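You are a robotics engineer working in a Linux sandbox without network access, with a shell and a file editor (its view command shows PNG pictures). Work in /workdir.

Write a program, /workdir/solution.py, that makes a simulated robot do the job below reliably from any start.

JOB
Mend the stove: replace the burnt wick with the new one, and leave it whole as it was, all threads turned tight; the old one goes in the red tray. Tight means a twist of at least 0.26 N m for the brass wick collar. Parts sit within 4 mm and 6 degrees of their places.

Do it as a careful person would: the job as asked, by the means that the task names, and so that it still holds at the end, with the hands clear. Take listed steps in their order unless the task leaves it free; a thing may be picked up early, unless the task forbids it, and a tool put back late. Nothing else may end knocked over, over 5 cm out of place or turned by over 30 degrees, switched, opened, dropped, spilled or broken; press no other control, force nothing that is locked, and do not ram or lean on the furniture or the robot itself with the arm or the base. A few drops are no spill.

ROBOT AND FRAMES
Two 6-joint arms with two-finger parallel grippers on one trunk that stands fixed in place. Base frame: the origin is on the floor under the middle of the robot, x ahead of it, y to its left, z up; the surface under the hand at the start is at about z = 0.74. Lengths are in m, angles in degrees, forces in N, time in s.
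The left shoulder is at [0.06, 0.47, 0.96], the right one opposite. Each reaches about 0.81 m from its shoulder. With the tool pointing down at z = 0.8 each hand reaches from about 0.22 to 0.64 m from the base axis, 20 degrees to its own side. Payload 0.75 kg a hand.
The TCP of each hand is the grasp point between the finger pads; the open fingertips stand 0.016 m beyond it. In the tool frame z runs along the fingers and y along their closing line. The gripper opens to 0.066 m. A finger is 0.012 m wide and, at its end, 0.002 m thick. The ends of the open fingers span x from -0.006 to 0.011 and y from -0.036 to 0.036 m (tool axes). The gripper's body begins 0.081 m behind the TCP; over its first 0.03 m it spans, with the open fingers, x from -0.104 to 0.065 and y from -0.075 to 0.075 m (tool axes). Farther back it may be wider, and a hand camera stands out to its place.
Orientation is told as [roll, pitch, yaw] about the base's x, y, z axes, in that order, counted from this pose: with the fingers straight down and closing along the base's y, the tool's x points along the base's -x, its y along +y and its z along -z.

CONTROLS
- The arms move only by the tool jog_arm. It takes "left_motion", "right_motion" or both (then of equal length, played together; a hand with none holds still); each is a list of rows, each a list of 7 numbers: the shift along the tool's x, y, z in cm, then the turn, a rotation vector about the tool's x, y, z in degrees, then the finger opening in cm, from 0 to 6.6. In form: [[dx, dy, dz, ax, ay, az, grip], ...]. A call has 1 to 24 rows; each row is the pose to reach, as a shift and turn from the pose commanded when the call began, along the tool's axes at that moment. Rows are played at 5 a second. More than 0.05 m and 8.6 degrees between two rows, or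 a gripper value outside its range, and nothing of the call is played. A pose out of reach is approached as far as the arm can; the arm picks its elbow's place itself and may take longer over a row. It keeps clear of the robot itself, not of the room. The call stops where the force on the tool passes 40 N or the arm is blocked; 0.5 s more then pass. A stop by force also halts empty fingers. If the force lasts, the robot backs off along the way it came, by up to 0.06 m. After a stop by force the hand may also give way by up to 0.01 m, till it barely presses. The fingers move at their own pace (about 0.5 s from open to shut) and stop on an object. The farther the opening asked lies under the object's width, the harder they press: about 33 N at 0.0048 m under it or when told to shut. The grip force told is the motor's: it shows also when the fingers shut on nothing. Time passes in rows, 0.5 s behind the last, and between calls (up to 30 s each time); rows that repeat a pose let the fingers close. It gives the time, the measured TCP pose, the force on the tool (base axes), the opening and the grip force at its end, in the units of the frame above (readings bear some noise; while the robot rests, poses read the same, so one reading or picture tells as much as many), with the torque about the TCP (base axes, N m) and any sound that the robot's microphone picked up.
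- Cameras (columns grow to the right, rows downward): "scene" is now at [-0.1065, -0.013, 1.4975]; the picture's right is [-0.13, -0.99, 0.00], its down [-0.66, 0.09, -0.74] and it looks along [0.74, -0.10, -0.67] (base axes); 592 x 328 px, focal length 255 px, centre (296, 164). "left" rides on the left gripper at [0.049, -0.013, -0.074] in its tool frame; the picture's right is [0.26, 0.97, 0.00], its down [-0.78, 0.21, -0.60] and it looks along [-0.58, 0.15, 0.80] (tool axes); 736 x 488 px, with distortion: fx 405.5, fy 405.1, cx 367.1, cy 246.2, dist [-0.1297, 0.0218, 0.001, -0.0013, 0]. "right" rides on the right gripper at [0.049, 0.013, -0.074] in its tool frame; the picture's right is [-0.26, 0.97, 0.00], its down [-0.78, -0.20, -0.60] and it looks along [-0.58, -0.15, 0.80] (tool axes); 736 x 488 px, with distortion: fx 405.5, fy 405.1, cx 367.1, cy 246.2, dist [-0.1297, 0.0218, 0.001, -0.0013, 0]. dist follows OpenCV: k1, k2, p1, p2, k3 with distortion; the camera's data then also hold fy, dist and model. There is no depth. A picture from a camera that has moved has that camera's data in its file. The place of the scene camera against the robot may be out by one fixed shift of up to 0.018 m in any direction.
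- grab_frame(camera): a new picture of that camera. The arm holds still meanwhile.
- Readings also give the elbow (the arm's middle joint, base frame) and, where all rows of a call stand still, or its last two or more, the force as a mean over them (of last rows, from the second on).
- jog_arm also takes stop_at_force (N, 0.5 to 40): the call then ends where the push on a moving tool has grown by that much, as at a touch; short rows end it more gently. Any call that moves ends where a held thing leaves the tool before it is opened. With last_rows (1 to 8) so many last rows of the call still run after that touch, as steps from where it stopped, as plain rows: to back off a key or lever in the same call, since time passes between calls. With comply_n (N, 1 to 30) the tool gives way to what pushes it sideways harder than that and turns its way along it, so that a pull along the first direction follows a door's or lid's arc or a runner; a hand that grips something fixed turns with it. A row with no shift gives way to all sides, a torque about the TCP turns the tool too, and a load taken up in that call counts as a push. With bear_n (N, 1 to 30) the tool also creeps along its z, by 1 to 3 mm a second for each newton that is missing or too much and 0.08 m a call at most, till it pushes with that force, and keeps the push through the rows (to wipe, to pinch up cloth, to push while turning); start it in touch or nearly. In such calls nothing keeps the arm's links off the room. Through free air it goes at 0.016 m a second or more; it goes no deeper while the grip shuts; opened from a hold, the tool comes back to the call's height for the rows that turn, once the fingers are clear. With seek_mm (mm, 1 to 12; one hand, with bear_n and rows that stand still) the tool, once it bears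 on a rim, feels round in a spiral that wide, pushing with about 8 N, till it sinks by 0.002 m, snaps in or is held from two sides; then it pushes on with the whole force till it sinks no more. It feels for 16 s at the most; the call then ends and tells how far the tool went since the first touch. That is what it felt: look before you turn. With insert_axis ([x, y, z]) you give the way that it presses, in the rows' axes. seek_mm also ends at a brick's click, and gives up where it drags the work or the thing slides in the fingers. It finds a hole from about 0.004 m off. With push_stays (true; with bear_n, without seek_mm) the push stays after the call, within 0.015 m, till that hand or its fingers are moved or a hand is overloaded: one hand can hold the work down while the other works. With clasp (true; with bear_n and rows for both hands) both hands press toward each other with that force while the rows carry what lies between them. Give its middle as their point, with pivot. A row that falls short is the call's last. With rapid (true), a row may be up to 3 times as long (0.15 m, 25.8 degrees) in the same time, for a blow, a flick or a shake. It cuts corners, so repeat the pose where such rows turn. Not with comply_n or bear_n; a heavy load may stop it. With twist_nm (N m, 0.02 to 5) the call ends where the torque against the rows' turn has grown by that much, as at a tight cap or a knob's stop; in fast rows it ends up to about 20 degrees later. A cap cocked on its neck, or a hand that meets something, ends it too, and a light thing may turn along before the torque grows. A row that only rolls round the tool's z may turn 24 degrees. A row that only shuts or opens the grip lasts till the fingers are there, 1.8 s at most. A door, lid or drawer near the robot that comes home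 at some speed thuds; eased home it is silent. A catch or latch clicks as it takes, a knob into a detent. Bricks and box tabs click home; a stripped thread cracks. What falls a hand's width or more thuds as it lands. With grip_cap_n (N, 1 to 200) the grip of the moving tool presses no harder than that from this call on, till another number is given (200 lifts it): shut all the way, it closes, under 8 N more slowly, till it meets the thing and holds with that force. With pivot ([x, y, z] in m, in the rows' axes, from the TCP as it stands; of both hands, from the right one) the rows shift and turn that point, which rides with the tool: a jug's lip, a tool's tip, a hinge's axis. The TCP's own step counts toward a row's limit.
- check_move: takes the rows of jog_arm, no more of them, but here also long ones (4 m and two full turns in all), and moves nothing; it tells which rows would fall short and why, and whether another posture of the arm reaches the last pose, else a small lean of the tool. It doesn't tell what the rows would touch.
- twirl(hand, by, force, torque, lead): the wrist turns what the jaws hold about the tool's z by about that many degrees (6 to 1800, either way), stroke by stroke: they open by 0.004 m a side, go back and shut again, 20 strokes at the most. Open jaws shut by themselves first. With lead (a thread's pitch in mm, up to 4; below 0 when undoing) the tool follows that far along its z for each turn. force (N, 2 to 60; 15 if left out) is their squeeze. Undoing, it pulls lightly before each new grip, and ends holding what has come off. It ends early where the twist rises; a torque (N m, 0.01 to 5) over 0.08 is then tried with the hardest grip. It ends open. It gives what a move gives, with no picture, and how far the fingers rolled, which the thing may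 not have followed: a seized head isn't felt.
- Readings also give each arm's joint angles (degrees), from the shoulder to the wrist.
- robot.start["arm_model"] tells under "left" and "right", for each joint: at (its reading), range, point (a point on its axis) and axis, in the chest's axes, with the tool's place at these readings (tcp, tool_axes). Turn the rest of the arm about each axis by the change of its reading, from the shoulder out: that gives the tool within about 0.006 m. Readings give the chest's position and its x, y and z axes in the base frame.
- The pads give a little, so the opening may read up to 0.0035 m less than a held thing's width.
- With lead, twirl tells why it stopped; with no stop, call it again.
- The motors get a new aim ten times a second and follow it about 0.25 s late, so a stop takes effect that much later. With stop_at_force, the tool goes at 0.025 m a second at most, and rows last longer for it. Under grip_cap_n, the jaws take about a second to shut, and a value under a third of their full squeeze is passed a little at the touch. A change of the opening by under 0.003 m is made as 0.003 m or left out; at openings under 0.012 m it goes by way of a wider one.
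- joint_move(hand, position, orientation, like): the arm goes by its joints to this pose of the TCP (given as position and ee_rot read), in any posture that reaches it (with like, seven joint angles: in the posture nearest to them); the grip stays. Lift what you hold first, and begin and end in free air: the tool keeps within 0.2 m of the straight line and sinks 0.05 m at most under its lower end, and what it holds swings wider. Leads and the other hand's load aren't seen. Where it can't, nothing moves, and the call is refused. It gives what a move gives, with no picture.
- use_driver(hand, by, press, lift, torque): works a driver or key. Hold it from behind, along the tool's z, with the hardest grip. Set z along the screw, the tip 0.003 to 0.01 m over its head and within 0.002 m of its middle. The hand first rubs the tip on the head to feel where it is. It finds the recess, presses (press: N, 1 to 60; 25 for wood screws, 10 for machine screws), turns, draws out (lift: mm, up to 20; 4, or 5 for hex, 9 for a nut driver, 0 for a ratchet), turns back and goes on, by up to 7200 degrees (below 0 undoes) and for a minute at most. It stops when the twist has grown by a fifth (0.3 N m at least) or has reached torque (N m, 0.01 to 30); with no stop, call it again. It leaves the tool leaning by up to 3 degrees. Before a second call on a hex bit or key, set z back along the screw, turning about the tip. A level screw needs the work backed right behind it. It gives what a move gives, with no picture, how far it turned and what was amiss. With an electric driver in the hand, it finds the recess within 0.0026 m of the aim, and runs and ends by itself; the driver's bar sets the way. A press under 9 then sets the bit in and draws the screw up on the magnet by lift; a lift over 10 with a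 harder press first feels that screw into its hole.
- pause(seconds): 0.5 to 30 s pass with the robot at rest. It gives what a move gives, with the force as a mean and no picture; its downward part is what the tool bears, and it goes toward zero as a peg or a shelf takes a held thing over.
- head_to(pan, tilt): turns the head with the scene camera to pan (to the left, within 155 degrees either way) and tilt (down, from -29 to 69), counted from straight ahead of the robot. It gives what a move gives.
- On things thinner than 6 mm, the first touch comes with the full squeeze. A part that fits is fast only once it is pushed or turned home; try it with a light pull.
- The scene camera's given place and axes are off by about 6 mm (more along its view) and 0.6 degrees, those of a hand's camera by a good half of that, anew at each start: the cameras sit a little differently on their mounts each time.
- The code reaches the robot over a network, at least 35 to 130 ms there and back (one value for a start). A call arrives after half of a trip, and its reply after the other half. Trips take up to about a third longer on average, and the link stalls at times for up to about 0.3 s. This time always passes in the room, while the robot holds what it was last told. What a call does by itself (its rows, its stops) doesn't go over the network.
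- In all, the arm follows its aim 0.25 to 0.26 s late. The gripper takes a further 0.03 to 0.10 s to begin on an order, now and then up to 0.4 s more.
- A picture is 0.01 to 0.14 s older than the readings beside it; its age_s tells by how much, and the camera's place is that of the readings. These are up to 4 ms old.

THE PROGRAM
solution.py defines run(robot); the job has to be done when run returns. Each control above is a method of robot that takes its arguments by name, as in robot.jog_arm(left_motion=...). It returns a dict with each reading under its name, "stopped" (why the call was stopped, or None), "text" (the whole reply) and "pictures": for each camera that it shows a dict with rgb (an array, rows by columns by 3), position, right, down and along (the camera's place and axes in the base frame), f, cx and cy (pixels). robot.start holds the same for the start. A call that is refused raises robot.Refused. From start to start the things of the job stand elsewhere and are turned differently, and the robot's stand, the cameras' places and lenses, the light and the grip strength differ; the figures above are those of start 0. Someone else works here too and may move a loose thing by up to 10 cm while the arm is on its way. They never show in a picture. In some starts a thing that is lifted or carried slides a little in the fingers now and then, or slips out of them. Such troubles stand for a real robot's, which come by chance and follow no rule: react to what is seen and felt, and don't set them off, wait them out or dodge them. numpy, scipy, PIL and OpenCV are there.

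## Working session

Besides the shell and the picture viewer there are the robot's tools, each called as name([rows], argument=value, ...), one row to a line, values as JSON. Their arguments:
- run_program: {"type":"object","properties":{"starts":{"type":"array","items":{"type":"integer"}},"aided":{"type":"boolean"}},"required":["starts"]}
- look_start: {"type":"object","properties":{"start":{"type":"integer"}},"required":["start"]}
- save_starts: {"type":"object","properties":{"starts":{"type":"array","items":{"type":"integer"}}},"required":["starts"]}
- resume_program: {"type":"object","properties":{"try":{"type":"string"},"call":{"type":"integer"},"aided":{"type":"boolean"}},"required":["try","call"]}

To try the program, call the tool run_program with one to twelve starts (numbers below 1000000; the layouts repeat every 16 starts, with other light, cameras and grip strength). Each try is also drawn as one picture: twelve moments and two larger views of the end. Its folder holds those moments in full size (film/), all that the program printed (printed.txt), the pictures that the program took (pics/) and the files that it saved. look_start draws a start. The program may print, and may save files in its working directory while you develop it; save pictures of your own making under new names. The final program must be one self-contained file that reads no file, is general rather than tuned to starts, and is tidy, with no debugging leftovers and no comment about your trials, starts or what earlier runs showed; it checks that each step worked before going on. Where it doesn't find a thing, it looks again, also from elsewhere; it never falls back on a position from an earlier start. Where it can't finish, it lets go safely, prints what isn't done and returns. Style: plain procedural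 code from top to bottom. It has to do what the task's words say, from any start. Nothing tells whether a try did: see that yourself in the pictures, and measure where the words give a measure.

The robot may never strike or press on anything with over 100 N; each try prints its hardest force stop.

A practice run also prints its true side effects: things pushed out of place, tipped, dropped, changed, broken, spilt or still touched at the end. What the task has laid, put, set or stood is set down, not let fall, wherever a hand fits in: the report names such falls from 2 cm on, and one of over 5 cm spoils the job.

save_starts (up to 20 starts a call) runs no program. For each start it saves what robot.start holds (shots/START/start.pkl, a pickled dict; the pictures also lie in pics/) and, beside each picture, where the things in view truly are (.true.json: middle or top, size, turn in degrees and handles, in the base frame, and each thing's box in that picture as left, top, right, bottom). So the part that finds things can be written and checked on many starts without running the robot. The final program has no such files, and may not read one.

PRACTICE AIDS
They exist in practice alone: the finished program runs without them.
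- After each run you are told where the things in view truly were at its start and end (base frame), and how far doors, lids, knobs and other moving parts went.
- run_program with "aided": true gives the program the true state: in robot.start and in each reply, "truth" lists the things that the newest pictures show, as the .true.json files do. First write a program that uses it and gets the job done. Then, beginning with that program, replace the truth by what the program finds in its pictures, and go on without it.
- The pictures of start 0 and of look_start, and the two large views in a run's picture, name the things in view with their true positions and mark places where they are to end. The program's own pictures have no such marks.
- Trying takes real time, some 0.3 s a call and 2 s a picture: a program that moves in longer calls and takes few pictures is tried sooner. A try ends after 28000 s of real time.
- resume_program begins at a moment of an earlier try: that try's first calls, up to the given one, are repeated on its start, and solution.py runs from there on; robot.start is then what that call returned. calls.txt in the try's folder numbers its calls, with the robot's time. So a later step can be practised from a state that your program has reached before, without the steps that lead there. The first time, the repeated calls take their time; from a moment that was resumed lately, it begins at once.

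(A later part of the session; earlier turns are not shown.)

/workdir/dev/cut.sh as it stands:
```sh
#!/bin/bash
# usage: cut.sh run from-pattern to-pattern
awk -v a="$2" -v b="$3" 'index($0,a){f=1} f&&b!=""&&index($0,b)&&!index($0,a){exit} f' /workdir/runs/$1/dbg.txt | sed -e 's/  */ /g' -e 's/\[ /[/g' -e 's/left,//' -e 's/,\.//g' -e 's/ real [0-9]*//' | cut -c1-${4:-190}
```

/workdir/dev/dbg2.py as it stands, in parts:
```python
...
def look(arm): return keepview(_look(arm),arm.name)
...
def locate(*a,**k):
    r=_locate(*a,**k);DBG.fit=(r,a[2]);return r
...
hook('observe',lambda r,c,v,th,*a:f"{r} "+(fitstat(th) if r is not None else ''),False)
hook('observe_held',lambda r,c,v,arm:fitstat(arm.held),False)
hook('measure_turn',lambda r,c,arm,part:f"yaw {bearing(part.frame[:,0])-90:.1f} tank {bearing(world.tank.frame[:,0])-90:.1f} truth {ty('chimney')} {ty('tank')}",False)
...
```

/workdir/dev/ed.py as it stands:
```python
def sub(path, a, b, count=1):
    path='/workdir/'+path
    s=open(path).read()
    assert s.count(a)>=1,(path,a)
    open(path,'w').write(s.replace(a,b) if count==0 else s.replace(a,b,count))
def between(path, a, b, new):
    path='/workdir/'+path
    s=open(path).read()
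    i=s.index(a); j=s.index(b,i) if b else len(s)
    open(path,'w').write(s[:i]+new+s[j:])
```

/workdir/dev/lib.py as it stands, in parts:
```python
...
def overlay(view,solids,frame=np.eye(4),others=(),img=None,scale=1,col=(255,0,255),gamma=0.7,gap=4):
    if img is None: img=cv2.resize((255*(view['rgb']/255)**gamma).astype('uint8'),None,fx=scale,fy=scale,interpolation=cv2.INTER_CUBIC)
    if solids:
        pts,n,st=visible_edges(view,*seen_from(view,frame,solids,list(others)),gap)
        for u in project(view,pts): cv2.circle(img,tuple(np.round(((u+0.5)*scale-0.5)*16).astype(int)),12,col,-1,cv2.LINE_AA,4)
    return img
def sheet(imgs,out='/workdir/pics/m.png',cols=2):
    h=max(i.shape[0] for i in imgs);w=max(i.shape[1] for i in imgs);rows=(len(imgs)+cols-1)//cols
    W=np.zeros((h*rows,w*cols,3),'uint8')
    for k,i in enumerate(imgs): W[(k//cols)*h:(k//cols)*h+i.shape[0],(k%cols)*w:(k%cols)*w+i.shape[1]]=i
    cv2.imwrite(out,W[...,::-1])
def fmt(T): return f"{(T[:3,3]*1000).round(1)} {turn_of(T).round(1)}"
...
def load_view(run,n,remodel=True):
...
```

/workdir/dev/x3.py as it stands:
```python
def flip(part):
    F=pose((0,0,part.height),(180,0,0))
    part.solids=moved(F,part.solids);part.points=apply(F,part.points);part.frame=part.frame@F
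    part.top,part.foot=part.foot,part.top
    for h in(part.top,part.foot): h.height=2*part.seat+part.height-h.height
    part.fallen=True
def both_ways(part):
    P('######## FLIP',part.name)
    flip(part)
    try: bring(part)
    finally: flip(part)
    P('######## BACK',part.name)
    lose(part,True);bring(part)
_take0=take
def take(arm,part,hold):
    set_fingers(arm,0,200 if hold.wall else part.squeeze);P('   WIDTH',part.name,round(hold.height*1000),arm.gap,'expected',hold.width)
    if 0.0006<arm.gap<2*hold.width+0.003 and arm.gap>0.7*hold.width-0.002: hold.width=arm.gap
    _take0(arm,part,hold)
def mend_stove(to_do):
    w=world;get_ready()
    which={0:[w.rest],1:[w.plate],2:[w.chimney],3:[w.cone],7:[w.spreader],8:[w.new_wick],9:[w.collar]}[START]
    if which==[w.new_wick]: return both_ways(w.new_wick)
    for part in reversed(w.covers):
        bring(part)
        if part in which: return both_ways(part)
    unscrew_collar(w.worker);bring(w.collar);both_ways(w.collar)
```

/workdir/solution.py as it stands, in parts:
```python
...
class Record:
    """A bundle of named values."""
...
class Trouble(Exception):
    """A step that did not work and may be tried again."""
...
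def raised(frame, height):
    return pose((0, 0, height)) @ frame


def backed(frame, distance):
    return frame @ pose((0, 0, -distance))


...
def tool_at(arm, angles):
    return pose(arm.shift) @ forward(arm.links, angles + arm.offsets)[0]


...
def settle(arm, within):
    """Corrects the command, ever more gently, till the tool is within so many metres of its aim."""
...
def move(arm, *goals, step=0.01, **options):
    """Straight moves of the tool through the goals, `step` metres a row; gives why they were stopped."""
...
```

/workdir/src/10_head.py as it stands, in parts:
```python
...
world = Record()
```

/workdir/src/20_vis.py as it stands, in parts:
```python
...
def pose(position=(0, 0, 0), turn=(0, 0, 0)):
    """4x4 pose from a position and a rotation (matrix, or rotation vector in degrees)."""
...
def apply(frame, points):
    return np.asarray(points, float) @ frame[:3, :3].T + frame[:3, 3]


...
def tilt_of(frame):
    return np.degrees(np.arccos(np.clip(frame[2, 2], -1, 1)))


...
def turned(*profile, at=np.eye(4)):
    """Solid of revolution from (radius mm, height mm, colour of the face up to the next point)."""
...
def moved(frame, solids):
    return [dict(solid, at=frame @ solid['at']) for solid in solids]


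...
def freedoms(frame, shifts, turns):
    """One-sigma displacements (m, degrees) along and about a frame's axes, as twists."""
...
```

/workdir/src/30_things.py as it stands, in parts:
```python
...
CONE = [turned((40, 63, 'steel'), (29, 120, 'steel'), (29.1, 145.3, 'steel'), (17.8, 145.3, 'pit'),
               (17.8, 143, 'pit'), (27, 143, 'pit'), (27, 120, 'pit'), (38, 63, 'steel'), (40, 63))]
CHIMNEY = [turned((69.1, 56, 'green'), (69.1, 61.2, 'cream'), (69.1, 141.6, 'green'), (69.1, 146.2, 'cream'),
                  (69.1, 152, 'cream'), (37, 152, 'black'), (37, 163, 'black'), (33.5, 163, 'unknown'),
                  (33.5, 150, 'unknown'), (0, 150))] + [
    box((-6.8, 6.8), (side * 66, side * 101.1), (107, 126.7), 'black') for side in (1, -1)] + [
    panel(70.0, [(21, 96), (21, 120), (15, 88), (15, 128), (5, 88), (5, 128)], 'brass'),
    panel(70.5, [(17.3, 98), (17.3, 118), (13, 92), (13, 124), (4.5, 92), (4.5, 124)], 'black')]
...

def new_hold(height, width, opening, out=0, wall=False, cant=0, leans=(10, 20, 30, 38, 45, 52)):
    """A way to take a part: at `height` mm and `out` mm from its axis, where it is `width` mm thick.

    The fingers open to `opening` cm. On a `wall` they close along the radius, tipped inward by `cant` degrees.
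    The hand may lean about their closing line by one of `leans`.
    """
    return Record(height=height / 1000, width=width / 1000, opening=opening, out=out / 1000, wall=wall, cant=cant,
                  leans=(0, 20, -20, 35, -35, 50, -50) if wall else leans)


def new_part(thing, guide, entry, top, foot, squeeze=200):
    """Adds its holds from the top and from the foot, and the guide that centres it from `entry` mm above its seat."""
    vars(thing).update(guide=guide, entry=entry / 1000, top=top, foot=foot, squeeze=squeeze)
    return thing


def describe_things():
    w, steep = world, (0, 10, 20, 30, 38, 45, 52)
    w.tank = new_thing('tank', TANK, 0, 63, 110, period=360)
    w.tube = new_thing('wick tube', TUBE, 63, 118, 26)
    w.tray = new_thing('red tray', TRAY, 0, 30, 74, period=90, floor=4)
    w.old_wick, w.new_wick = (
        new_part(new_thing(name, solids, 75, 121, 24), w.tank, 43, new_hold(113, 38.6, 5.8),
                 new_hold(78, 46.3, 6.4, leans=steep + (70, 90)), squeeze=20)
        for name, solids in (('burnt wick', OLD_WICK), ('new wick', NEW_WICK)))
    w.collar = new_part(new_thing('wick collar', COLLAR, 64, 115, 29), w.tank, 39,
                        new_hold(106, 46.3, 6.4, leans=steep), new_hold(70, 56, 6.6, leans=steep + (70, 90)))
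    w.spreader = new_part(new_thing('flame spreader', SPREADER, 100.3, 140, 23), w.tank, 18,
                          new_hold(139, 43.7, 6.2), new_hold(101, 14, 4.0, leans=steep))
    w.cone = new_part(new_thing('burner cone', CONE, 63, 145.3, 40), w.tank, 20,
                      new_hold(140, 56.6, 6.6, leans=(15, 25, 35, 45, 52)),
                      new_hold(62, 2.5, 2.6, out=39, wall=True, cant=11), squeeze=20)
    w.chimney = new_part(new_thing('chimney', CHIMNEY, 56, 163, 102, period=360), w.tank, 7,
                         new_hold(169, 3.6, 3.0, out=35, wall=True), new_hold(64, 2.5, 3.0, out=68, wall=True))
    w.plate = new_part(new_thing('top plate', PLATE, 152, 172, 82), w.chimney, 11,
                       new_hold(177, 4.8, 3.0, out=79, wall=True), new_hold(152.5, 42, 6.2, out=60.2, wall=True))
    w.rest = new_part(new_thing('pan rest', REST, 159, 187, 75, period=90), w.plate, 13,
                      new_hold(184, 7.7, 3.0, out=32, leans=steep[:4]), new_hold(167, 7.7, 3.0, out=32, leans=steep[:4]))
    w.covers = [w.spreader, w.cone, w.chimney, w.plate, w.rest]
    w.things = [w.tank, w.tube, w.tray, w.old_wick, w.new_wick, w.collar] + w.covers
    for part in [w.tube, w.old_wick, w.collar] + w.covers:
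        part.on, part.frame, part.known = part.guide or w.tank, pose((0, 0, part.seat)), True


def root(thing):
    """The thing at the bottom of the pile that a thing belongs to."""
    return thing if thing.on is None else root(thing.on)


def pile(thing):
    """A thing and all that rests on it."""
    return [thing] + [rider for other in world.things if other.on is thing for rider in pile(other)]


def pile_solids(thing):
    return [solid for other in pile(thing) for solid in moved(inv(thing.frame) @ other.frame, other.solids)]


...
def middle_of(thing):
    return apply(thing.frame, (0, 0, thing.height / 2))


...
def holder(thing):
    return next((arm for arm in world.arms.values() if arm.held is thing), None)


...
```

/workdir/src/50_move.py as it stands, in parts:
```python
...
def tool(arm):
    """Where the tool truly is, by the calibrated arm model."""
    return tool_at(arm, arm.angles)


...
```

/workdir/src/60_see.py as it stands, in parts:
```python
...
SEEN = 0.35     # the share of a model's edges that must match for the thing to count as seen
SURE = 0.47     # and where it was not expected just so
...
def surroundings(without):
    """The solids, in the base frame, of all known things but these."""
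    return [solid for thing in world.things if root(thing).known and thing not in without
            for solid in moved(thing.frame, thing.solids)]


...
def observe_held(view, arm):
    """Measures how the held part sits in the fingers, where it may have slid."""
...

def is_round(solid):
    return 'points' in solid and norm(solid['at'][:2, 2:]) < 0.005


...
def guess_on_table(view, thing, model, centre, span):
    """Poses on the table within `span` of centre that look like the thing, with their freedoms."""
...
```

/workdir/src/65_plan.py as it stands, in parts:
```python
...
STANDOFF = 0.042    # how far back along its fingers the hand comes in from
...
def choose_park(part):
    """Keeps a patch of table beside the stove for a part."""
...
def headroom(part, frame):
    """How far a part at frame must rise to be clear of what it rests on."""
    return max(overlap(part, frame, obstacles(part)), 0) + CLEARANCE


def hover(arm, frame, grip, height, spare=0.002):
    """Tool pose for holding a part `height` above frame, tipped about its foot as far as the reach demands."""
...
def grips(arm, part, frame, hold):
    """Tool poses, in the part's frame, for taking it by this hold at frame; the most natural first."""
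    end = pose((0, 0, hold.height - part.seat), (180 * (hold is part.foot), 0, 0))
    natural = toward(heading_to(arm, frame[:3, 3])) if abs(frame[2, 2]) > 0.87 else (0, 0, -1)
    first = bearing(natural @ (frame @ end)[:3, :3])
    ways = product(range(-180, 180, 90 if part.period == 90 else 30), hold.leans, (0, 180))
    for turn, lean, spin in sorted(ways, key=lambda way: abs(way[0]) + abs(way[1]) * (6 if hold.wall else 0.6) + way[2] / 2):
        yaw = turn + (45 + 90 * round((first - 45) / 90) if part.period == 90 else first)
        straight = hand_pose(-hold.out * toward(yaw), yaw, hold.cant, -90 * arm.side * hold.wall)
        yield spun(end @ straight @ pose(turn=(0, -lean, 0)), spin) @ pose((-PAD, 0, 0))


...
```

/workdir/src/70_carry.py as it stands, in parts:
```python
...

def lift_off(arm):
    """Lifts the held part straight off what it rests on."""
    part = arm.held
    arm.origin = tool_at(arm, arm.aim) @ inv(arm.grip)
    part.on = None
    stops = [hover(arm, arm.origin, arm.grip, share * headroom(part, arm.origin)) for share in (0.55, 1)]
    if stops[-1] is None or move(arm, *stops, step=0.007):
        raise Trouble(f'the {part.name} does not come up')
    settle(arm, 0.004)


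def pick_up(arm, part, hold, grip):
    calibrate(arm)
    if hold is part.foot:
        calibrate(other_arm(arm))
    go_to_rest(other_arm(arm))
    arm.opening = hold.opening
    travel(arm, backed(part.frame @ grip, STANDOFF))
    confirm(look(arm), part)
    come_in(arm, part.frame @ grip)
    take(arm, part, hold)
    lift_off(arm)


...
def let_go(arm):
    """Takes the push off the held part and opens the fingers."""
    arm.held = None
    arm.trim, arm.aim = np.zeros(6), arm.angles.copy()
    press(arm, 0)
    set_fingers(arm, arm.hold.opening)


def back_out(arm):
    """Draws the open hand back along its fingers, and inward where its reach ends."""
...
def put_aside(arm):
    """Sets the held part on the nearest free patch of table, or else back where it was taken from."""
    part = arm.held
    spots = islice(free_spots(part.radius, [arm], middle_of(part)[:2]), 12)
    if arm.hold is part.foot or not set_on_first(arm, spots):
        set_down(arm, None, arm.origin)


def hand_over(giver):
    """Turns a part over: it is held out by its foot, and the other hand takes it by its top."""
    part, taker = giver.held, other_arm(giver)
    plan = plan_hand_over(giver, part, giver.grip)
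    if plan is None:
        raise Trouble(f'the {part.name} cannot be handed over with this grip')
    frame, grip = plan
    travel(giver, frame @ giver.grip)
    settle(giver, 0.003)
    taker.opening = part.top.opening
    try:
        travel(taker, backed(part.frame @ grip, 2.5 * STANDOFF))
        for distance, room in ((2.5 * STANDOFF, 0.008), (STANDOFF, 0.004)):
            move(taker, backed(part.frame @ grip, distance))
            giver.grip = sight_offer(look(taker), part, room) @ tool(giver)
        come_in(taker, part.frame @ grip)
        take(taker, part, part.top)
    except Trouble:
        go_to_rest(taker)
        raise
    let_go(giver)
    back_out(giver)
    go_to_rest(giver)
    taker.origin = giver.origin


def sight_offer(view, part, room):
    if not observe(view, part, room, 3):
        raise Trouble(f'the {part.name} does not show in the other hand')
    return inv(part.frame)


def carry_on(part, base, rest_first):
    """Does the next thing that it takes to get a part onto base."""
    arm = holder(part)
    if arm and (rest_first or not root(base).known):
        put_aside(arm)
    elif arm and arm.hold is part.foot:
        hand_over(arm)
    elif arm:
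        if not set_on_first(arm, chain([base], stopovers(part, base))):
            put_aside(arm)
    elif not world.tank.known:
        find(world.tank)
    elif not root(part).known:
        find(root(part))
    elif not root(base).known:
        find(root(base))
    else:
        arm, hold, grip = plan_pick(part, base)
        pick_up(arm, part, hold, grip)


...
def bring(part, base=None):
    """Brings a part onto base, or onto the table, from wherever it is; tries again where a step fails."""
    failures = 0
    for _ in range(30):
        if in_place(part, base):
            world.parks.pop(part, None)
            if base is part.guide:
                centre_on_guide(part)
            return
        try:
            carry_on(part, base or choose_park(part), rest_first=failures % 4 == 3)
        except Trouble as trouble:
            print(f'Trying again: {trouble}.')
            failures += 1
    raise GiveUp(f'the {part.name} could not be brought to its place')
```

View /workdir/pics/m.png

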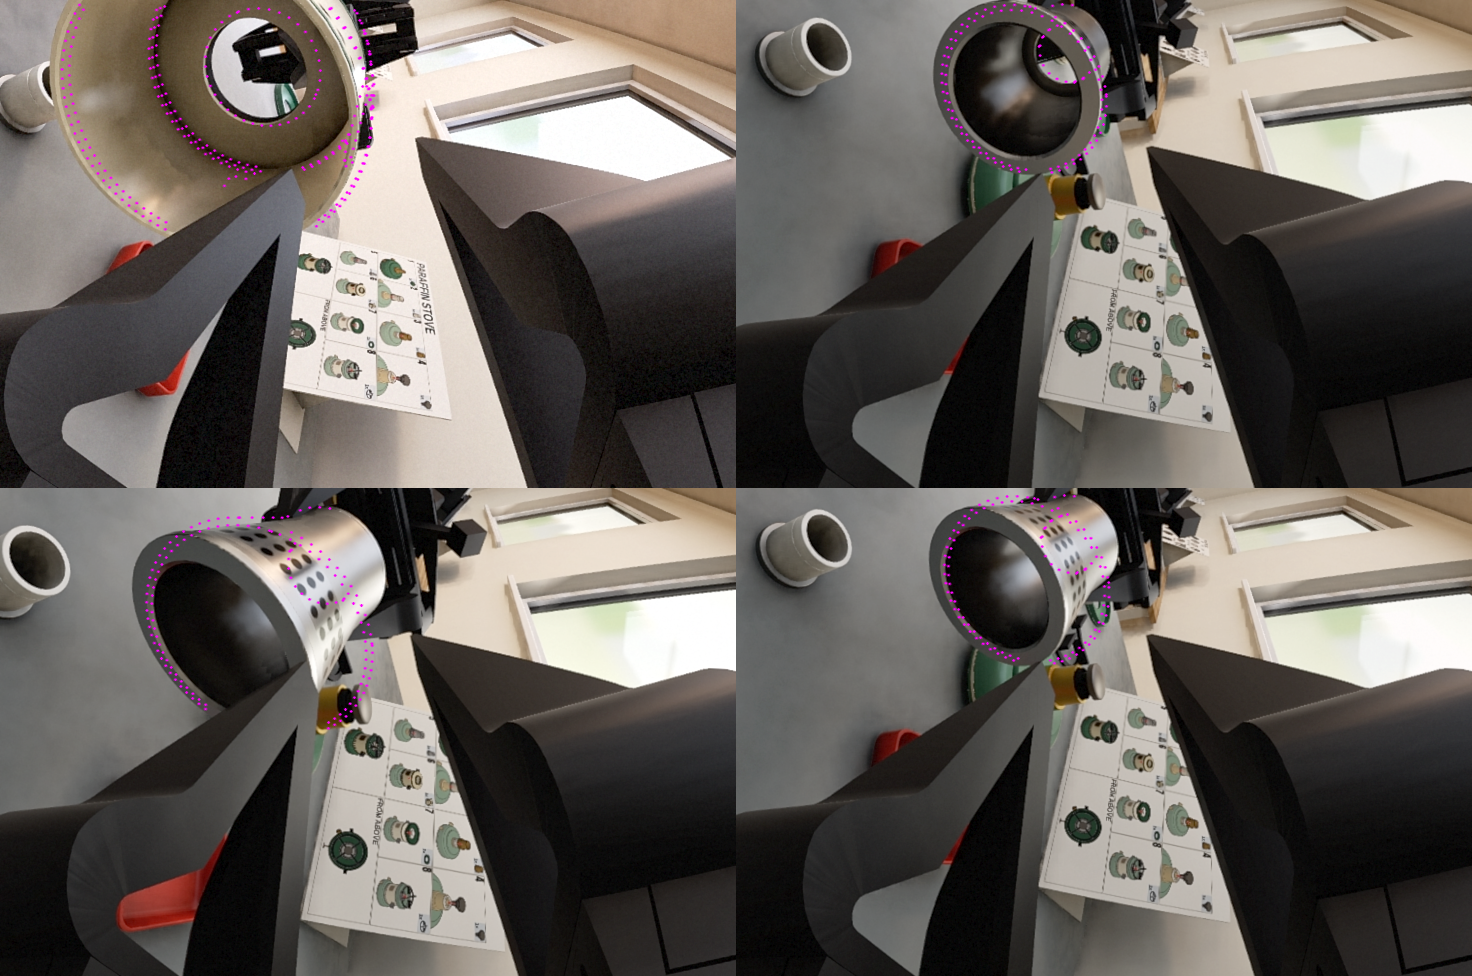

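```bash
cd /workdir && grep -B6 -A4 "passed its limit" runs/019_start9/dbg.txt | sed 's/  */ /g' | cut -c1-200; cat dev/ed.py; grep -n "def " dev/t40.py dev/sim.py | head -20
```

```text
 plan_carry(burner cone,tank) -> left lean 15
 pick_up(left,burner cone,.) [call 360 t 732 real 982]
 travel(left,.) -> calls 1 p=[462. 376.4 854.3] err=[-4.3 -3.6 0.4] 1.2deg F=[ 1.2 -0.4 0.5] Tz=0.01 gap=66.0 q6=4.9
 look 57 left call 362
 observe(.,burner cone,.,.) -> True sh 0.71 n 96 moved [-1.1 -0.2 0.4] [-0.2 0.6 -0. ] at [461.6 379.6 741.6] tilt 1.1 yaw -73.1 truth d=[0. 0. 2.] tilt 0 yaw -72.0
 move(left,.,.) -> calls 1 p=[471.3 375.4 841.7] err=[ 5.7 -4.6 22.4] 3.2deg F=[-6.5 1.3 25. ] Tz=0.3 gap=66.0 q6=3.8
 # 364 jog_arm stopped: stopped in row 3 (left hand): the force on the tool passed its limit at 49 N (the readings are from after the stop); the commanded pose is now the measured one {}
 settle(left,0.0013) -> calls 1 p=[472.3 377.5 842.6] err=[0. 0. 0.] 0.0deg F=[-1.3 0.5 3.1] Tz=0.03 gap=65.8 q6=2.5
 set_fingers(left,0.0,20.0) -> calls 1 p=[472.4 376.3 842.6] err=[ 0.1 -1.2 -0. ] 0.2deg F=[-0.1 0.8 0.3] Tz=-0.03 gap=0.0 q6=2.8
 set_fingers(left,6.6) -> calls 1 p=[472.1 376.7 842.6] err=[-0.2 -0.8 -0. ] 0.1deg F=[-0.7 1. 0.3] Tz=0.0 gap=65.8 q6=2.8
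 !! pick_up(left,burner cone,.) the fingers did not close on the burner cone as they should
def sub(path, a, b, count=1):
    path='/workdir/'+path
    s=open(path).read()
    assert s.count(a)>=1,(path,a)
    open(path,'w').write(s.replace(a,b) if count==0 else s.replace(a,b,count))
def between(path, a, b, new):
    path='/workdir/'+path
    s=open(path).read()
    i=s.index(a); j=s.index(b,i) if b else len(s)
    open(path,'w').write(s[:i]+new+s[j:])
dev/sim.py:10:    def __init__(s): s.start=start;s.t=0;s.gap={'left':0.066,'right':0.066};s.rows=0
dev/sim.py:11:    def __getattr__(s,k):
dev/sim.py:12:        def f(**kw):
dev/sim.py:32:def survey():
dev/sim.py:36:def look(arm): DBG.n+=1;return dict(pose=tool(arm)@arm.mount)
dev/sim.py:37:def calibrate_mount(arm): look_at(arm,next(free_spots(0.1,[arm],(0.45,arm.side*0.3))).frame[:3,3],0.22)
dev/sim.py:38:def measure_turn(arm,part): look_at(arm,middle_of(part),0.27,lean=15)
dev/sim.py:39:def sight_stove(view,first): return world.tank.frame
dev/sim.py:40:def observe(*a): return True
dev/sim.py:41:def observe_held(*a): return True
dev/sim.py:43:def take(arm,part,hold):
dev/sim.py:46:def grip_collar(arm,w):
dev/sim.py:49:def lower(arm,goal,entry):
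```

```bash
cd /workdir && export OMP_NUM_THREADS=1 OPENBLAS_NUM_THREADS=1 && cat > dev/t51.py <<'E'
exec(open('/workdir/dev/lib.py').read())
ims=[]
CH=[turned((69.1, 56, 'green'), (69.1, 61.2, 'cream'), (69.1, 141.6, 'green'), (69.1, 146.2, 'cream'),
                  (69.1, 152, 'cream'), (37, 152, 'black'), (37, 163, 'black'), (33.5, 163, 'unknown'),
                  (33.5, 150, 'brown'), (66,150,'cream'),(66,56,'cream'),(69.1,56))]+CHIMNEY[1:]
CO=[turned((40, 63, 'steel'), (29, 120, 'steel'), (29.1, 145.3, 'steel'), (17.8, 145.3, 'pit'),
               (17.8, 143, 'pit'), (27, 143, 'pit'), (27, 120, 'pit'), (31, 63, 'steel'), (40, 63))]
for run,n,name,S in (('021_start2',27,'chimney',CH),('021_start2',28,'chimney',CH),('021_start3',26,'cone',CO),('021_start3',27,'cone',CO)):
    v=load_view(run,n,remodel=False);p=getattr(world,name)
    F=pose((0,0,p.height),(180,0,0))
    sol=moved(F@pose((0,0,-p.seat)),S)
    best=None
    for sw in (0,-12,12,-24,24):
        h=tool(world.arms['left']);fr=h@pose(turn=(0,sw,0))@inv(world.arms['left'].grip)
        r=locate(v,sol,fr,freedoms(pose(apply(fr,(0,0,p.height/2))),0.008,5),[])
        print(name,n,sw,round(r['share'],2),round(r['count']),fmt(r['frame']@inv(fr))[-20:],apply(r['frame'],(0,0,p.height/2)),tilt_of(r['frame']))
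        if best is None or r['share']>best['share']: best=r
    print([ (x['centre'],x['tilt']) for k,x in v['truth'].items() if name in k])
    ims.append(overlay(v,sol,best['frame'],gap=9,scale=2)[:500,:900])
sheet(ims)
E
python dev/t51.py
```

```text
chimney 27 0 0.58 162 .8] [ 0.4 -0.1 -1.3] [ 0.3618 -0.0028  0.9363] 90.33405646117069
chimney 27 -12 0.28 82 .7] [ 1.1  0.1 -8.3] [0.3644 0.001  0.9323] 92.01823919106
chimney 27 12 0.34 90  -1.6] [1.9 0.6 7.3] [ 0.3584 -0.0045  0.9365] 90.75654867885576
chimney 27 -24 0.18 57 .1] [-1.8 -0.1 -5.9] [0.3675 0.01   0.9241] 90.21618317067453
chimney 27 24 0.11 27  -3.2] [1.3 1.4 0.6] [ 0.3489 -0.0008  0.9309] 88.6353481827058
[([0.361, 0.001, 0.941], 89)]
chimney 28 0 0.59 160 .3] [ 0.4  0.4 -1.4] [ 0.3616 -0.0022  0.9362] 90.29692969816922
chimney 28 -12 0.61 168  [ -0.5  -0.5 -13.4] [ 0.3616 -0.0025  0.9363] 90.29806570493758
chimney 28 12 0.34 93  -4.6] [1.3 0.1 4.7] [ 0.3576 -0.0038  0.9365] 90.17505140557765
chimney 28 -24 0.16 39 .5] [-2.1 -1.  -5.3] [0.3667 0.0109 0.924 ] 89.50703213786082
chimney 28 24 0.12 30  -1.4] [0.1 1.8 1.5] [0.3506 0.0012 0.9297] 87.33616484108632
[([0.36, 0.001, 0.941], 89)]
cone 26 0 0.56 78 .5] [-0.3 -0.  -0.9] [ 0.3604 -0.0028  0.9368] 89.53611733943616
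cone 26 -12 0.37 45 .3] [-2.5 -0.3  1.4] [0.3583 0.0023 0.9446] 99.40439765550748
cone 26 12 0.44 64 .5] [ 4.6 -0.2 -1.3] [ 0.3599 -0.0023  0.9345] 82.45949868522102
cone 26 -24 0.2 26 .9] [-6.1 -0.   0.2] [0.36   0.0123 0.9369] 107.74067208701132
cone 26 24 0.2 30 .7] [ 4.5 -0.4 -1. ] [0.3591 0.0014 0.9508] 70.33909572795672
[([0.364, -0.004, 0.941], 90)]
cone 27 0 0.3 47 .1] [ 4.1 -0.  -1.2] [ 0.3567 -0.0046  0.9349] 94.39290831533557
cone 27 -12 0.4 56 .1] [-2.6  0.2 -0.9] [ 0.3593 -0.0021  0.9323] 99.72339106454454
cone 27 12 0.17 28  -9.1] [4.1 0.4 2.3] [ 0.3593 -0.0101  0.9321] 82.40382252985768
cone 27 -24 0.3 40 .4] [-3.9  0.2 -0.1] [0.361  0.0071 0.9278] 110.35546574076656
cone 27 24 0.17 32 .4] [ 4.3 -0.   0.1] [ 0.3519 -0.0076  0.9411] 70.56168901169455
[([0.364, -0.003, 0.934], 74)]
```

View /workdir/pics/m.png

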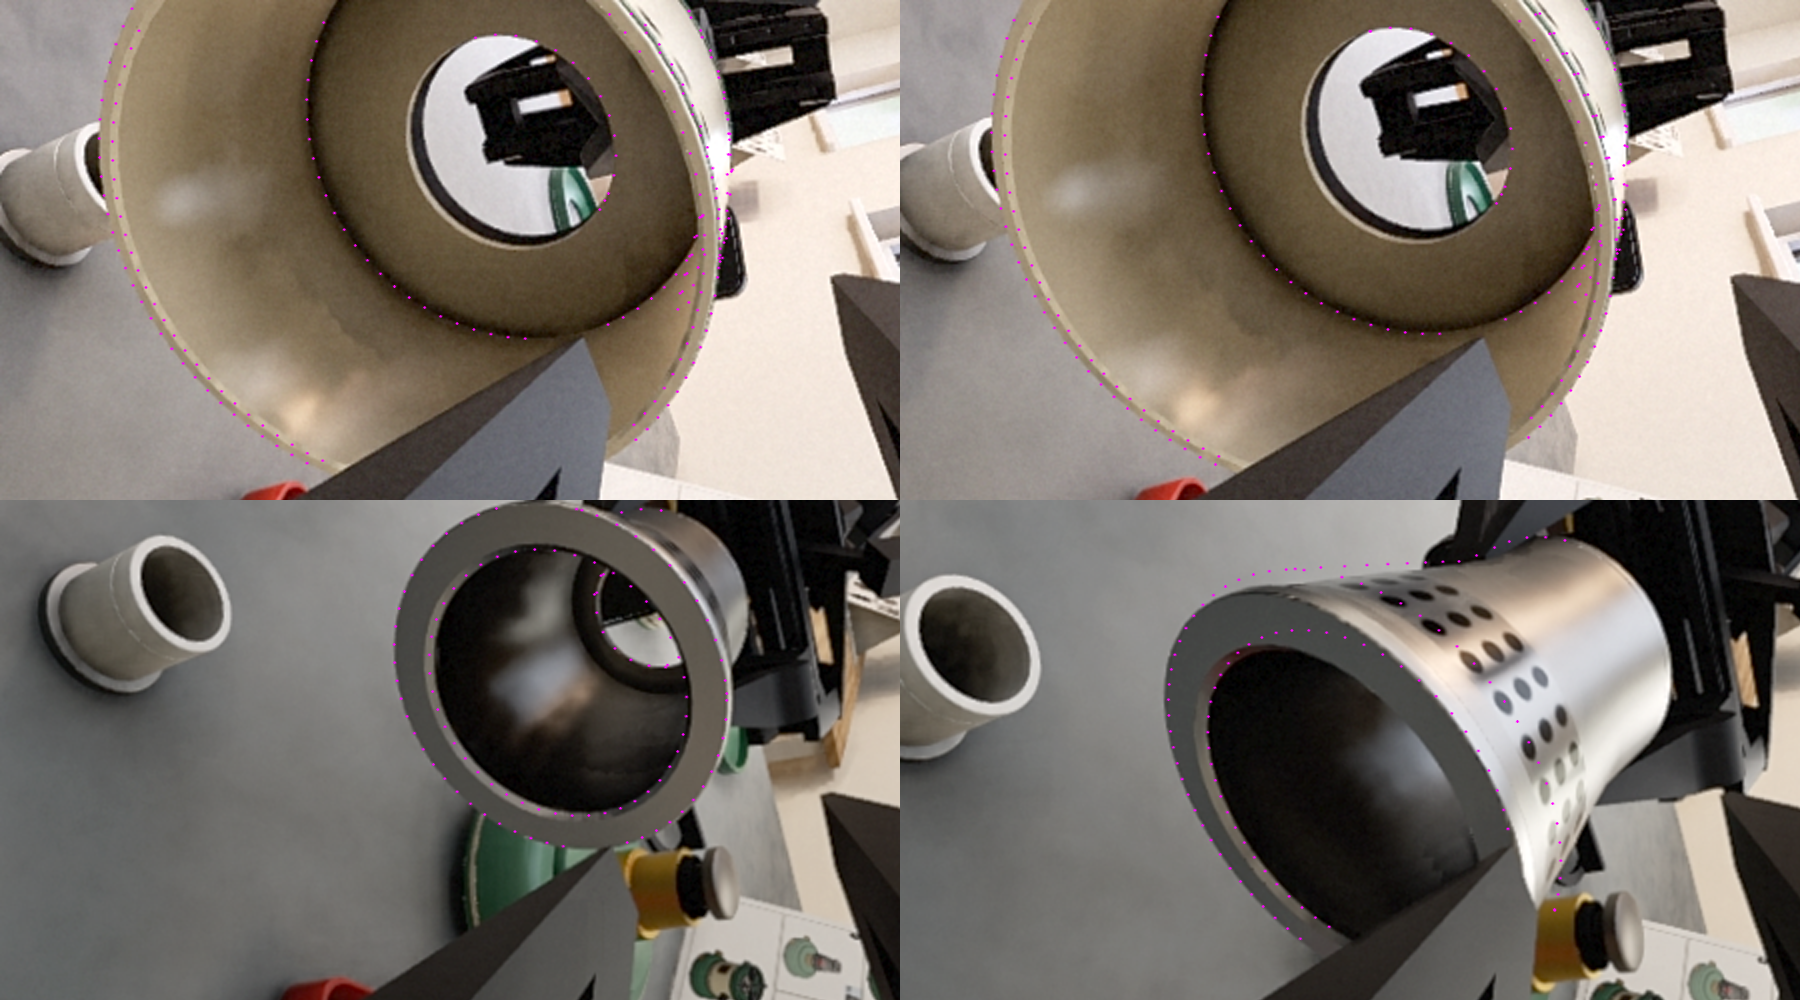

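```bash
cd /workdir && cat > dev/e50.py <<'E'
exec(open('/workdir/dev/ed.py').read())
T='src/30_things.py'
sub(T,"""(17.8, 143, 'pit'), (27, 143, 'pit'), (27, 120, 'pit'), (38, 63, 'steel'), (40, 63))]""",
"""(17.8, 143, 'pit'), (27, 143, 'pit'), (27, 120, 'pit'), (31, 67, 'steel'), (31, 63, 'steel'), (40, 63))]""")
sub(T,"""                  (33.5, 150, 'unknown'), (0, 150))] + [""",
"""                  (33.5, 150, 'unknown'), (0, 150, 'unknown'), (33.5, 150, 'brown'), (66, 150, 'cream'),
                  (66, 56, 'cream'), (69.1, 56))] + [""")
sub(T,"new_hold(78, 46.3, 6.4,","new_hold(78, 43.5, 6.4,")
sub(T,"new_hold(70, 56, 6.6,","new_hold(70, 57, 6.6,")
sub(T,"new_hold(101, 14, 4.0,","new_hold(101, 13.6, 4.0,")
sub(T,"new_hold(62, 2.5, 2.6, out=39, wall=True, cant=11)","new_hold(58, 8.5, 3.2, out=35.5, wall=True)")
sub(T,"new_hold(169, 3.6, 3.0, out=35, wall=True), new_hold(64, 2.5, 3.0, out=68, wall=True)","new_hold(169, 3.7, 3.0, out=35, wall=True), new_hold(64, 3.1, 3.0, out=67.5, wall=True)")
sub(T,"new_hold(177, 4.8, 3.0, out=79, wall=True), new_hold(152.5, 42, 6.2,","new_hold(177, 5.1, 3.0, out=79, wall=True), new_hold(152.5, 43, 6.2,")
between(T,"def new_hold(","def new_part(",'''def new_hold(height, width, opening, out=0, wall=False, leans=(10, 20, 30, 38, 45, 52)):
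    """A way to take a part: at `height` mm and `out` mm from its axis, where it is `width` mm thick.

    The fingers open to `opening` cm; on a `wall` they close along the radius.
    The hand may lean about their closing line by one of `leans`.
    """
    return Record(height=height / 1000, width=width / 1000, opening=opening, out=out / 1000, wall=wall,
                  leans=(0, 20, -20, 35, -35, 50, -50) if wall else leans)


''')
sub('src/65_plan.py',"yaw, hold.cant, -90","yaw, 0, -90")
between('src/60_see.py',"def observe_held(","def is_round(",'''def observe_held(view, arm, room=0.0):
    """Measures how the held part sits in the fingers, where it may have slid or swivelled; tells whether it shows."""
    part, hand, fits = arm.held, tool(arm), []
    slides = [(slide, 0, 2) for slide in (0.006, 0.012, 0.018)]
    swivels = [(0, swivel, 2) for swivel in (-12, 12, -24, 24)]
    for slide, swivel, scale in [(0, 0, 1), (0, 0, 3)] + slides + swivels:
        frame = raised(hand @ pose(turn=(0, swivel, 0)) @ inv(arm.grip), -slide)
        free = freedoms(hand, np.hypot(np.array([0.002, 0.001, 0.002]) * scale, room), np.array([2, 3, 2]) * scale)
        fits.append(locate(view, part.solids, frame, free, surroundings([part])))
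        if fits[0]['share'] > SURE + 0.1:
            break
    best = max(fits, key=lambda result: result['share'] + 0.08 * (result is fits[0]))
    shows = best['share'] > (SEEN + 0.05 if best is fits[0] else SURE)
    if shows:
        part.frame = best['frame']
        arm.grip = inv(part.frame) @ hand
    return shows


''')
C='src/70_carry.py'
between(C,"def lift_off(","def pick_up(",'''def lift_off(arm):
    """Lifts the held part straight off what it rests on; lets go of it there if it sticks."""
    part, base = arm.held, arm.held.on
    arm.origin = tool_at(arm, arm.aim) @ inv(arm.grip)
    part.on = None
    stops = [hover(arm, arm.origin, arm.grip, share * headroom(part, arm.origin)) for share in (0.55, 1)]
    for step in (0.007, 0.003):
        if stops[-1] is not None and not move(arm, *stops, step=step):
            return settle(arm, 0.004)
    move(arm, arm.origin @ arm.grip)
    let_go(arm)
    part.on = base
    back_out(arm)
    raise Trouble(f'the {part.name} does not come up')


''')
sub(C,'''        for distance, room in ((2.5 * STANDOFF, 0.008), (STANDOFF, 0.004)):
            move(taker, backed(part.frame @ grip, distance))
            giver.grip = sight_offer(look(taker), part, room) @ tool(giver)
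''','''        for distance, room in ((2.5 * STANDOFF, 0.007), (STANDOFF, 0.003)):
            move(taker, backed(part.frame @ grip, distance))
            if not observe_held(look(taker), giver, room):
                raise Trouble(f'the {part.name} does not show in the {giver.name} hand')
''')
between(C,"def sight_offer(","def carry_on(","")
sub(C,"def carry_on(part, base, rest_first):","def carry_on(part, base):")
sub(C,"if arm and (rest_first or not root(base).known):","if arm and not root(base).known:")
sub(C,'''            carry_on(part, base or choose_park(part), rest_first=failures % 4 == 3)
''','''            if failures >= 3 and holder(part):
                failures = 0
                put_aside(holder(part))
            else:
                carry_on(part, base or choose_park(part))
''')
E
python dev/e50.py && grep -n "cant" src/*.py dev/sim.py dev/t40.py; sed -i "s/hook('observe_held',lambda r,c,v,arm:fitstat(arm.held),False)/hook('observe_held',lambda r,c,v,arm,*a:f'{r} at {(arm.held.frame[:3,3]*1000).round(1)} tilt {tilt_of(arm.held.frame):.1f} last '+fitstat(arm.held),False)/" dev/dbg2.py; cat dev/mk.sh; bash dev/mk.sh dev/x3.py; python -c "import ast;ast.parse(open('solution.py').read())"
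```

```text
#!/bin/bash
cd /workdir; cat src/*.py dev/dbg2.py "$@" > solution.py
```

run_program(starts=[2,3], aided=true)

```text
start 2: the program ran to its end; ended at 438 s after 170 calls; force stops 0; side effects: none; picture: runs/022_start2/film.png
truly, at the start (base frame, m): new wick middle [0.328, 0.069, 0.763], turned 120.0 degrees; stove chimney middle [0.55, 0.25, 0.85], turned -90.0 degrees; stove top plate middle [0.55, 0.25, 0.902], turned -90.0 degrees; iron pan rest middle [0.55, 0.25, 0.913], turned -90.0 degrees; stove scrap top [0.533, 0.032, 0.744], turned 96.0 degrees; red tray middle [0.533, 0.032, 0.755], turned 96.0 degrees; paraffin stove tank middle [0.538, 0.251, 0.799], turned -90.0 degrees
truly, at the end (base frame, m): new wick middle [0.328, 0.069, 0.763], turned 120.0 degrees; flame spreader middle [0.55, 0.25, 0.86], turned -90.0 degrees; burner cone middle [0.55, 0.25, 0.844], turned -90.0 degrees; stove chimney middle [0.361, -0.077, 0.794], turned 106.0 degrees; stove top plate middle [0.599, 0.771, 0.75], turned -33.0 degrees; iron pan rest middle [0.59, 0.529, 0.754], turned -39.0 degrees; stove scrap top [0.533, 0.032, 0.744], turned 96.0 degrees; paraffin stove tank middle [0.538, 0.251, 0.799], turned -90.0 degrees
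Stopped: the chimney is nowhere to be found.
Not done: taking the stove apart, putting the burnt wick in the red tray, fitting the new wick, screwing the collar tight, putting the stove together.

start 3: the program ran to its end; ended at 396 s after 177 calls; force stops 0; side effects: none; picture: runs/022_start3/film.png
truly, at the start (base frame, m): new wick middle [0.313, 0.023, 0.763], turned 125.0 degrees; flame spreader middle [0.55, 0.2, 0.86], turned -90.0 degrees; burner cone middle [0.55, 0.2, 0.844], turned -90.0 degrees; stove chimney middle [0.55, 0.2, 0.85], turned -90.0 degrees; stove top plate middle [0.55, 0.2, 0.902], turned -90.0 degrees; iron pan rest middle [0.55, 0.2, 0.913], turned -90.0 degrees; stove scrap top [0.536, -0.007, 0.744], turned -55.0 degrees; paraffin stove tank middle [0.538, 0.201, 0.799], turned -90.0 degrees; red tray middle [0.536, -0.007, 0.755], turned -55.0 degrees
truly, at the end (base frame, m): new wick middle [0.313, 0.023, 0.763], turned 125.0 degrees; flame spreader middle [0.55, 0.2, 0.86], turned -90.0 degrees; burner cone middle [0.296, -0.06, 0.781], turned -107.0 degrees; stove chimney middle [0.386, 0.597, 0.794], turned -30.0 degrees; stove top plate middle [0.595, 0.721, 0.75], turned -33.0 degrees; iron pan rest middle [0.584, 0.48, 0.754], turned -43.0 degrees; brass wick collar middle [0.55, 0.2, 0.829], turned -90.0 degrees; stove scrap top [0.536, -0.007, 0.744], turned -55.0 degrees
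Not done: taking the stove apart, putting the burnt wick in the red tray, fitting the new wick, screwing the collar tight, putting the stove together.
```

```bash
cd /workdir && bash dev/cut.sh 022_start2 '######## FLIP' '' 200 | grep -v -E '^ *(settle|press|set_fingers|move|let_go|travel|sight_st|solve_cal)' | head -70;  bash dev/cut.sh 022_start3 '######## FLIP' '' 170 | grep  -E 'WIDTH|!!|####|observe|in_place'
```

```text
######## FLIP chimney
bring(chimney) [call 76 t 176]
 plan_pick(chimney,table) -> left foot lean 0 world lean 1 q [-28. 11. 118. 0. 50. -87.] cpu 24
 pick_up(chimney,hold) [call 76 t 176]
 look 19 right call 79
 calibrate_mount(right) -> [44.1 13.2 -72. ] [-25.7 -33.3 100.4]
 look 20 right call 81
 look 21 right call 83
 look 22 right call 85
 look 23 left call 89
 observe(.,chimney) -> True sh 0.87 n 144 moved [-0.2 -0.1 -0.3] [-0.1 -0. -0. ] at [399.4 651.1 847.1] tilt 179.4 yaw -24.3 truth d=[-0. 0. -0.] tilt 0 yaw -25.0
 come_in(.) [call 89 t 209]
 WIDTH chimney 50 0.004 expected 0.0042
 lift_off(left) [call 93 t 217]
 hand_over(left) [call 94 t 219]
 look 24 right call 100
 observe_held(.,0.007) -> True at [361.9 52.6 933.4] tilt 90.6 last sh 0.61 n 159 moved [1.6 -1.7 -4.6] [0.4 0.1 -0.7] at [361.9 52.6 933.4] tilt 90.6 yaw 88.0 truth d=[2. -3. -4.] tilt 89 yaw 0.0
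 look 25 right call 102
 observe_held(.,0.003) -> True at [361.8 52.4 934.2] tilt 90.7 last sh 0.58 n 142 moved [-0.4 -0.1 0.5] [0.1 -0.1 0. ] at [361.8 52.4 934.2] tilt 90.7 yaw 88.0 truth d=[1. -3. -4.] tilt 89 yaw 0.0
 come_in(right) [call 102 t 240]
 WIDTH chimney 155 0.0038 expected 0.0031
 set_down(right) [call 113 t 264]
 look 26 right call 116
 observe_held(.,right) -> True at [357.2 -84.4 757.1] tilt 1.4 last sh 0.62 n 68 moved [-0.1 -1.3 2.3] [-0.2 0.5 -0.6] at [357.2 -84.4 757.1] tilt 1.4 yaw -74.8 truth d=[0. -1. 1.] tilt 178 yaw 106.0
 lower(right,0.0) [call 116 t 271]
 lower(right,0.0) -> True
 look 27 right call 125
 observe(.,chimney) -> True sh 0.49 n 125 moved [1.6 2.8 -1.2] [0.7 -0. 0.7] at [361.6 -75.7 738.7] tilt 0.7 yaw -73.6 truth d=[1. 1. -2.] tilt 180 yaw 106.0
 look 28 right call 127
 measure_turn(right,chimney) -> yaw -72.7 tank -89.2 truth 106.0/[0.361, -0.077, 0.794] -90.0/[0.538, 0.251, 0.799]
 in_place chimney None True None
######## BACK chimney
bring(chimney) [call 127 t 292]
 find(chimney) [call 127 t 292]
 inspect(chimney,0.16,0.32) [call 127 t 292]
 look 29 right call 129
 search(.,chimney,0.16) -> []
 inspect(chimney,0.16,0.32) -> False
 look 30 scene call 132
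 search(.,chimney,0.75) -> []
 look 31 scene call 134
 search(.,chimney,0.75) -> []
 inspect(chimney,0.16,0.34) [call 134 t 307]
 look 32 right call 136
 search(.,chimney,0.16) -> []
 inspect(chimney,0.16,0.34) -> False
 inspect(chimney,0.16,0.34) [call 136 t 313]
 look 33 left call 139
 search(.,chimney,0.16) -> []
 inspect(chimney,0.16,0.34) -> False
 inspect(chimney,0.16,0.34) [call 139 t 324]
 look 34 right call 142
 search(.,chimney,0.16) -> []
 inspect(chimney,0.16,0.34) -> False
 inspect(chimney,0.16,0.34) [call 142 t 334]
 look 35 right call 144
 search(.,chimney,0.16) -> []
 inspect(chimney,0.16,0.34) -> False
 inspect(chimney,0.16,0.34) [call 144 t 340]
 look 36 left call 147
 search(.,chimney,0.16) -> []
 inspect(chimney,0.16,0.34) -> False
 inspect(chimney,0.16,0.34) [call 147 t 350]
 look 37 right call 150
 search(.,chimney,0.16) -> []
 inspect(chimney,0.16,0.34) -> False
 inspect(chimney,0.16,0.34) [call 150 t 366]
 look 38 left call 153
 search(.,chimney,0.16) -> []
 inspect(chimney,0.16,0.34) -> False
######## FLIP burner cone
 observe(.,burner cone) -> True sh 0.77 n 105 moved [-1. 0.1 0.5] [0. 0.7 -0. ] at [463.2 380.4 823.6] tilt 179.6 yaw -73.6 truth d=[3. 1. 1.] tilt 0 yaw -73.0
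 WIDTH burner cone 68 0.0571 expected 0.0571
 observe_held(.,0.007) -> True at [358.5 35.8 933.4] tilt 91.3 last sh 0.63 n 114 moved [-2.3 -4.2 -5.1] [0.8 0. -0.7] at [358.5 35.8 933.4] tilt 91.3 yaw 86.9 truth d=[-
 observe_held(.,0.003) -> True at [359.3 35.8 932.5] tilt 90.3 last sh 0.34 n 72 moved [-1.8 -4.1 -18.4] [17. 0. 0.1] at [359.3 35.8 932.5] tilt 90.3 yaw 88.0 truth d=[-3
 WIDTH burner cone 150 0.0092 expected 0.0085
 observe_held(.,right) -> False at [290.7 -60.4 757.3] tilt 0.3 last sh 0.21 n 33 moved [-8.9 2.8 -9.3] [5.4 9.3 0.3] at [290.7 -60.4 757.3] tilt 0.3 yaw -69.8 truth d=[-
 observe(.,burner cone) -> True sh 0.48 n 68 moved [-1.3 5.9 -0. ] [-1.5 -0.3 0. ] at [288.9 -55.1 739.4] tilt 1.5 yaw -69.8 truth d=[-6. 1. -0.] tilt 180 yaw 111.0
 in_place burner cone None True None
######## BACK burner cone
 observe(.,burner cone) -> True sh 0.40 n 58 moved [-3.9 -0.7 1.1] [-2.3 3.2 0. ] at [291.4 -51.3 819. ] tilt 175.9 yaw 89.9 truth d=[-6. 2. -3.] tilt 180 yaw 111.0
 WIDTH burner cone 58 0.0077 expected 0.0092
 observe_held(.,0.007) -> True at [358.3 41.7 942.9] tilt 90.8 last sh 0.70 n 84 moved [-5.8 -0.4 1. ] [0.7 0.1 -4.2] at [358.3 41.7 942.9] tilt 90.8 yaw -94.8 truth d=[-
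 observe_held(.,0.003) -> True at [358.2 41.8 943.1] tilt 90.3 last sh 0.64 n 113 moved [0.2 -0.1 0.6] [-0.5 0. 0.1] at [358.2 41.8 943.1] tilt 90.3 yaw -94.4 truth d=[-5
 WIDTH burner cone 140 0.0564 expected 0.0571
 observe_held(.,right) -> True at [289. -60.9 760.2] tilt 0.4 last sh 0.78 n 123 moved [-0.5 0.3 0.8] [0.4 -0.2 -0.1] at [289. -60.9 760.2] tilt 0.4 yaw -269.2 truth d=[-
 observe(.,burner cone) -> True sh 0.76 n 99 moved [0.5 2.5 0.1] [0.5 0.3 0. ] at [290.4 -57. 739.6] tilt 0.5 yaw -269.3 truth d=[-5. 3. -0.] tilt 0 yaw -107.0
 in_place burner cone None True None
```

```bash
cd /workdir && export OMP_NUM_THREADS=1 OPENBLAS_NUM_THREADS=1 && cat > dev/t52.py <<'E'
exec(open('/workdir/dev/lib.py').read())
ims=[]
for run,n,name in (('022_start2',29,'chimney'),('022_start2',30,'chimney'),('022_start2',32,'chimney'),('022_start2',35,'chimney')):
    v=load_view(run,n);p=getattr(world,name)
    print(p.fallen,p.known,fmt(p.frame))
    solids=pile_solids(p);top=p.height
    model = Record(solids=[solid for solid in solids if is_round(solid)] or solids, others=surroundings(pile(p)),
                   middle=np.array([0, 0, top / 2]), size=np.hypot(p.radius, top / 2))
    g=guess_on_table(v,p,model,middle_of(p),0.16)
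    for li,fr,free in g[:6]:
        r=locate(v,model.solids,fr,free,model.others,tries=1)
        print(n,round(li,2),apply(fr,model.middle),round(tilt_of(fr)),round(r['share'],2),round(r['count']))
    r=locate(v,model.solids,p.frame,freedoms(p.frame,0.005,2),model.others);print('true',r['share'],r['count'],apply(r['frame'],model.middle))
    ims.append(overlay(v,model.solids,r['frame'],gap=7))
sheet(ims)
E
python dev/t52.py
```

```text
True False [361.6 -77.  845.7] [-177.3  -27.    -0.2]
29 0.53 [ 0.346  -0.0885  0.7934] 0 0.13 37
29 0.42 [ 0.3957 -0.0709  0.809 ] 90 0.11 24
29 0.41 [ 0.3945 -0.0506  0.809 ] 90 0.15 39
29 0.39 [ 0.4862 -0.1169  0.809 ] 90 0.11 19
29 0.39 [ 0.384  -0.0372  0.809 ] 90 0.12 24
29 0.39 [ 0.3437 -0.206   0.809 ] 90 0.06 11
true 0.5181680944651521 167.88646260670927 [ 0.3641 -0.0752  0.7903]
True False [361.6 -77.  845.7] [-177.3  -27.    -0.2]
30 0.54 [ 0.3317 -0.0748  0.7934] 0 0.23 15
30 0.48 [ 0.3806 -0.1012  0.809 ] 90 0.21 13
30 0.47 [ 0.3502 -0.0829  0.809 ] 90 0.21 10
30 0.44 [ 0.3703 -0.1005  0.809 ] 90 0.14 9
30 0.44 [ 0.3499 -0.1234  0.809 ] 90 0.17 9
30 0.43 [ 0.3911 -0.0936  0.809 ] 90 0.24 15
true 0.2760009206178143 16.83605615768667 [ 0.3627 -0.0766  0.7925]
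True False [361.6 -77.  845.7] [-177.3  -27.    -0.2]
32 0.52 [ 0.3928 -0.1819  0.809 ] 90 0.03 7
32 0.5 [ 0.3967 -0.1715  0.809 ] 90 0.04 7
32 0.49 [ 0.3569 -0.1288  0.809 ] 90 0.08 17
32 0.45 [ 0.4113 -0.1756  0.809 ] 90 0.05 6
32 0.45 [ 0.358  -0.1205  0.809 ] 90 0.07 17
32 0.44 [ 0.3964 -0.1547  0.809 ] 90 0.07 15
true 0.568251936254802 163.65655764138296 [ 0.3628 -0.0759  0.7933]
True False [361.6 -77.  845.7] [-177.3  -27.    -0.2]
35 0.46 [ 0.3412 -0.1408  0.809 ] 90 0.14 13
35 0.45 [ 0.3511 -0.1918  0.809 ] 90 0.06 10
35 0.45 [ 0.3981 -0.2066  0.809 ] 90 0.05 11
35 0.43 [ 0.3511 -0.1918  0.809 ] 90 0.01 2
35 0.42 [ 0.353 -0.144  0.809] 90 0.11 10
35 0.42 [ 0.3939 -0.2144  0.809 ] 90 0.06 14
true 0.49753865673734765 32.3400126879276 [ 0.3617 -0.0764  0.7931]
```

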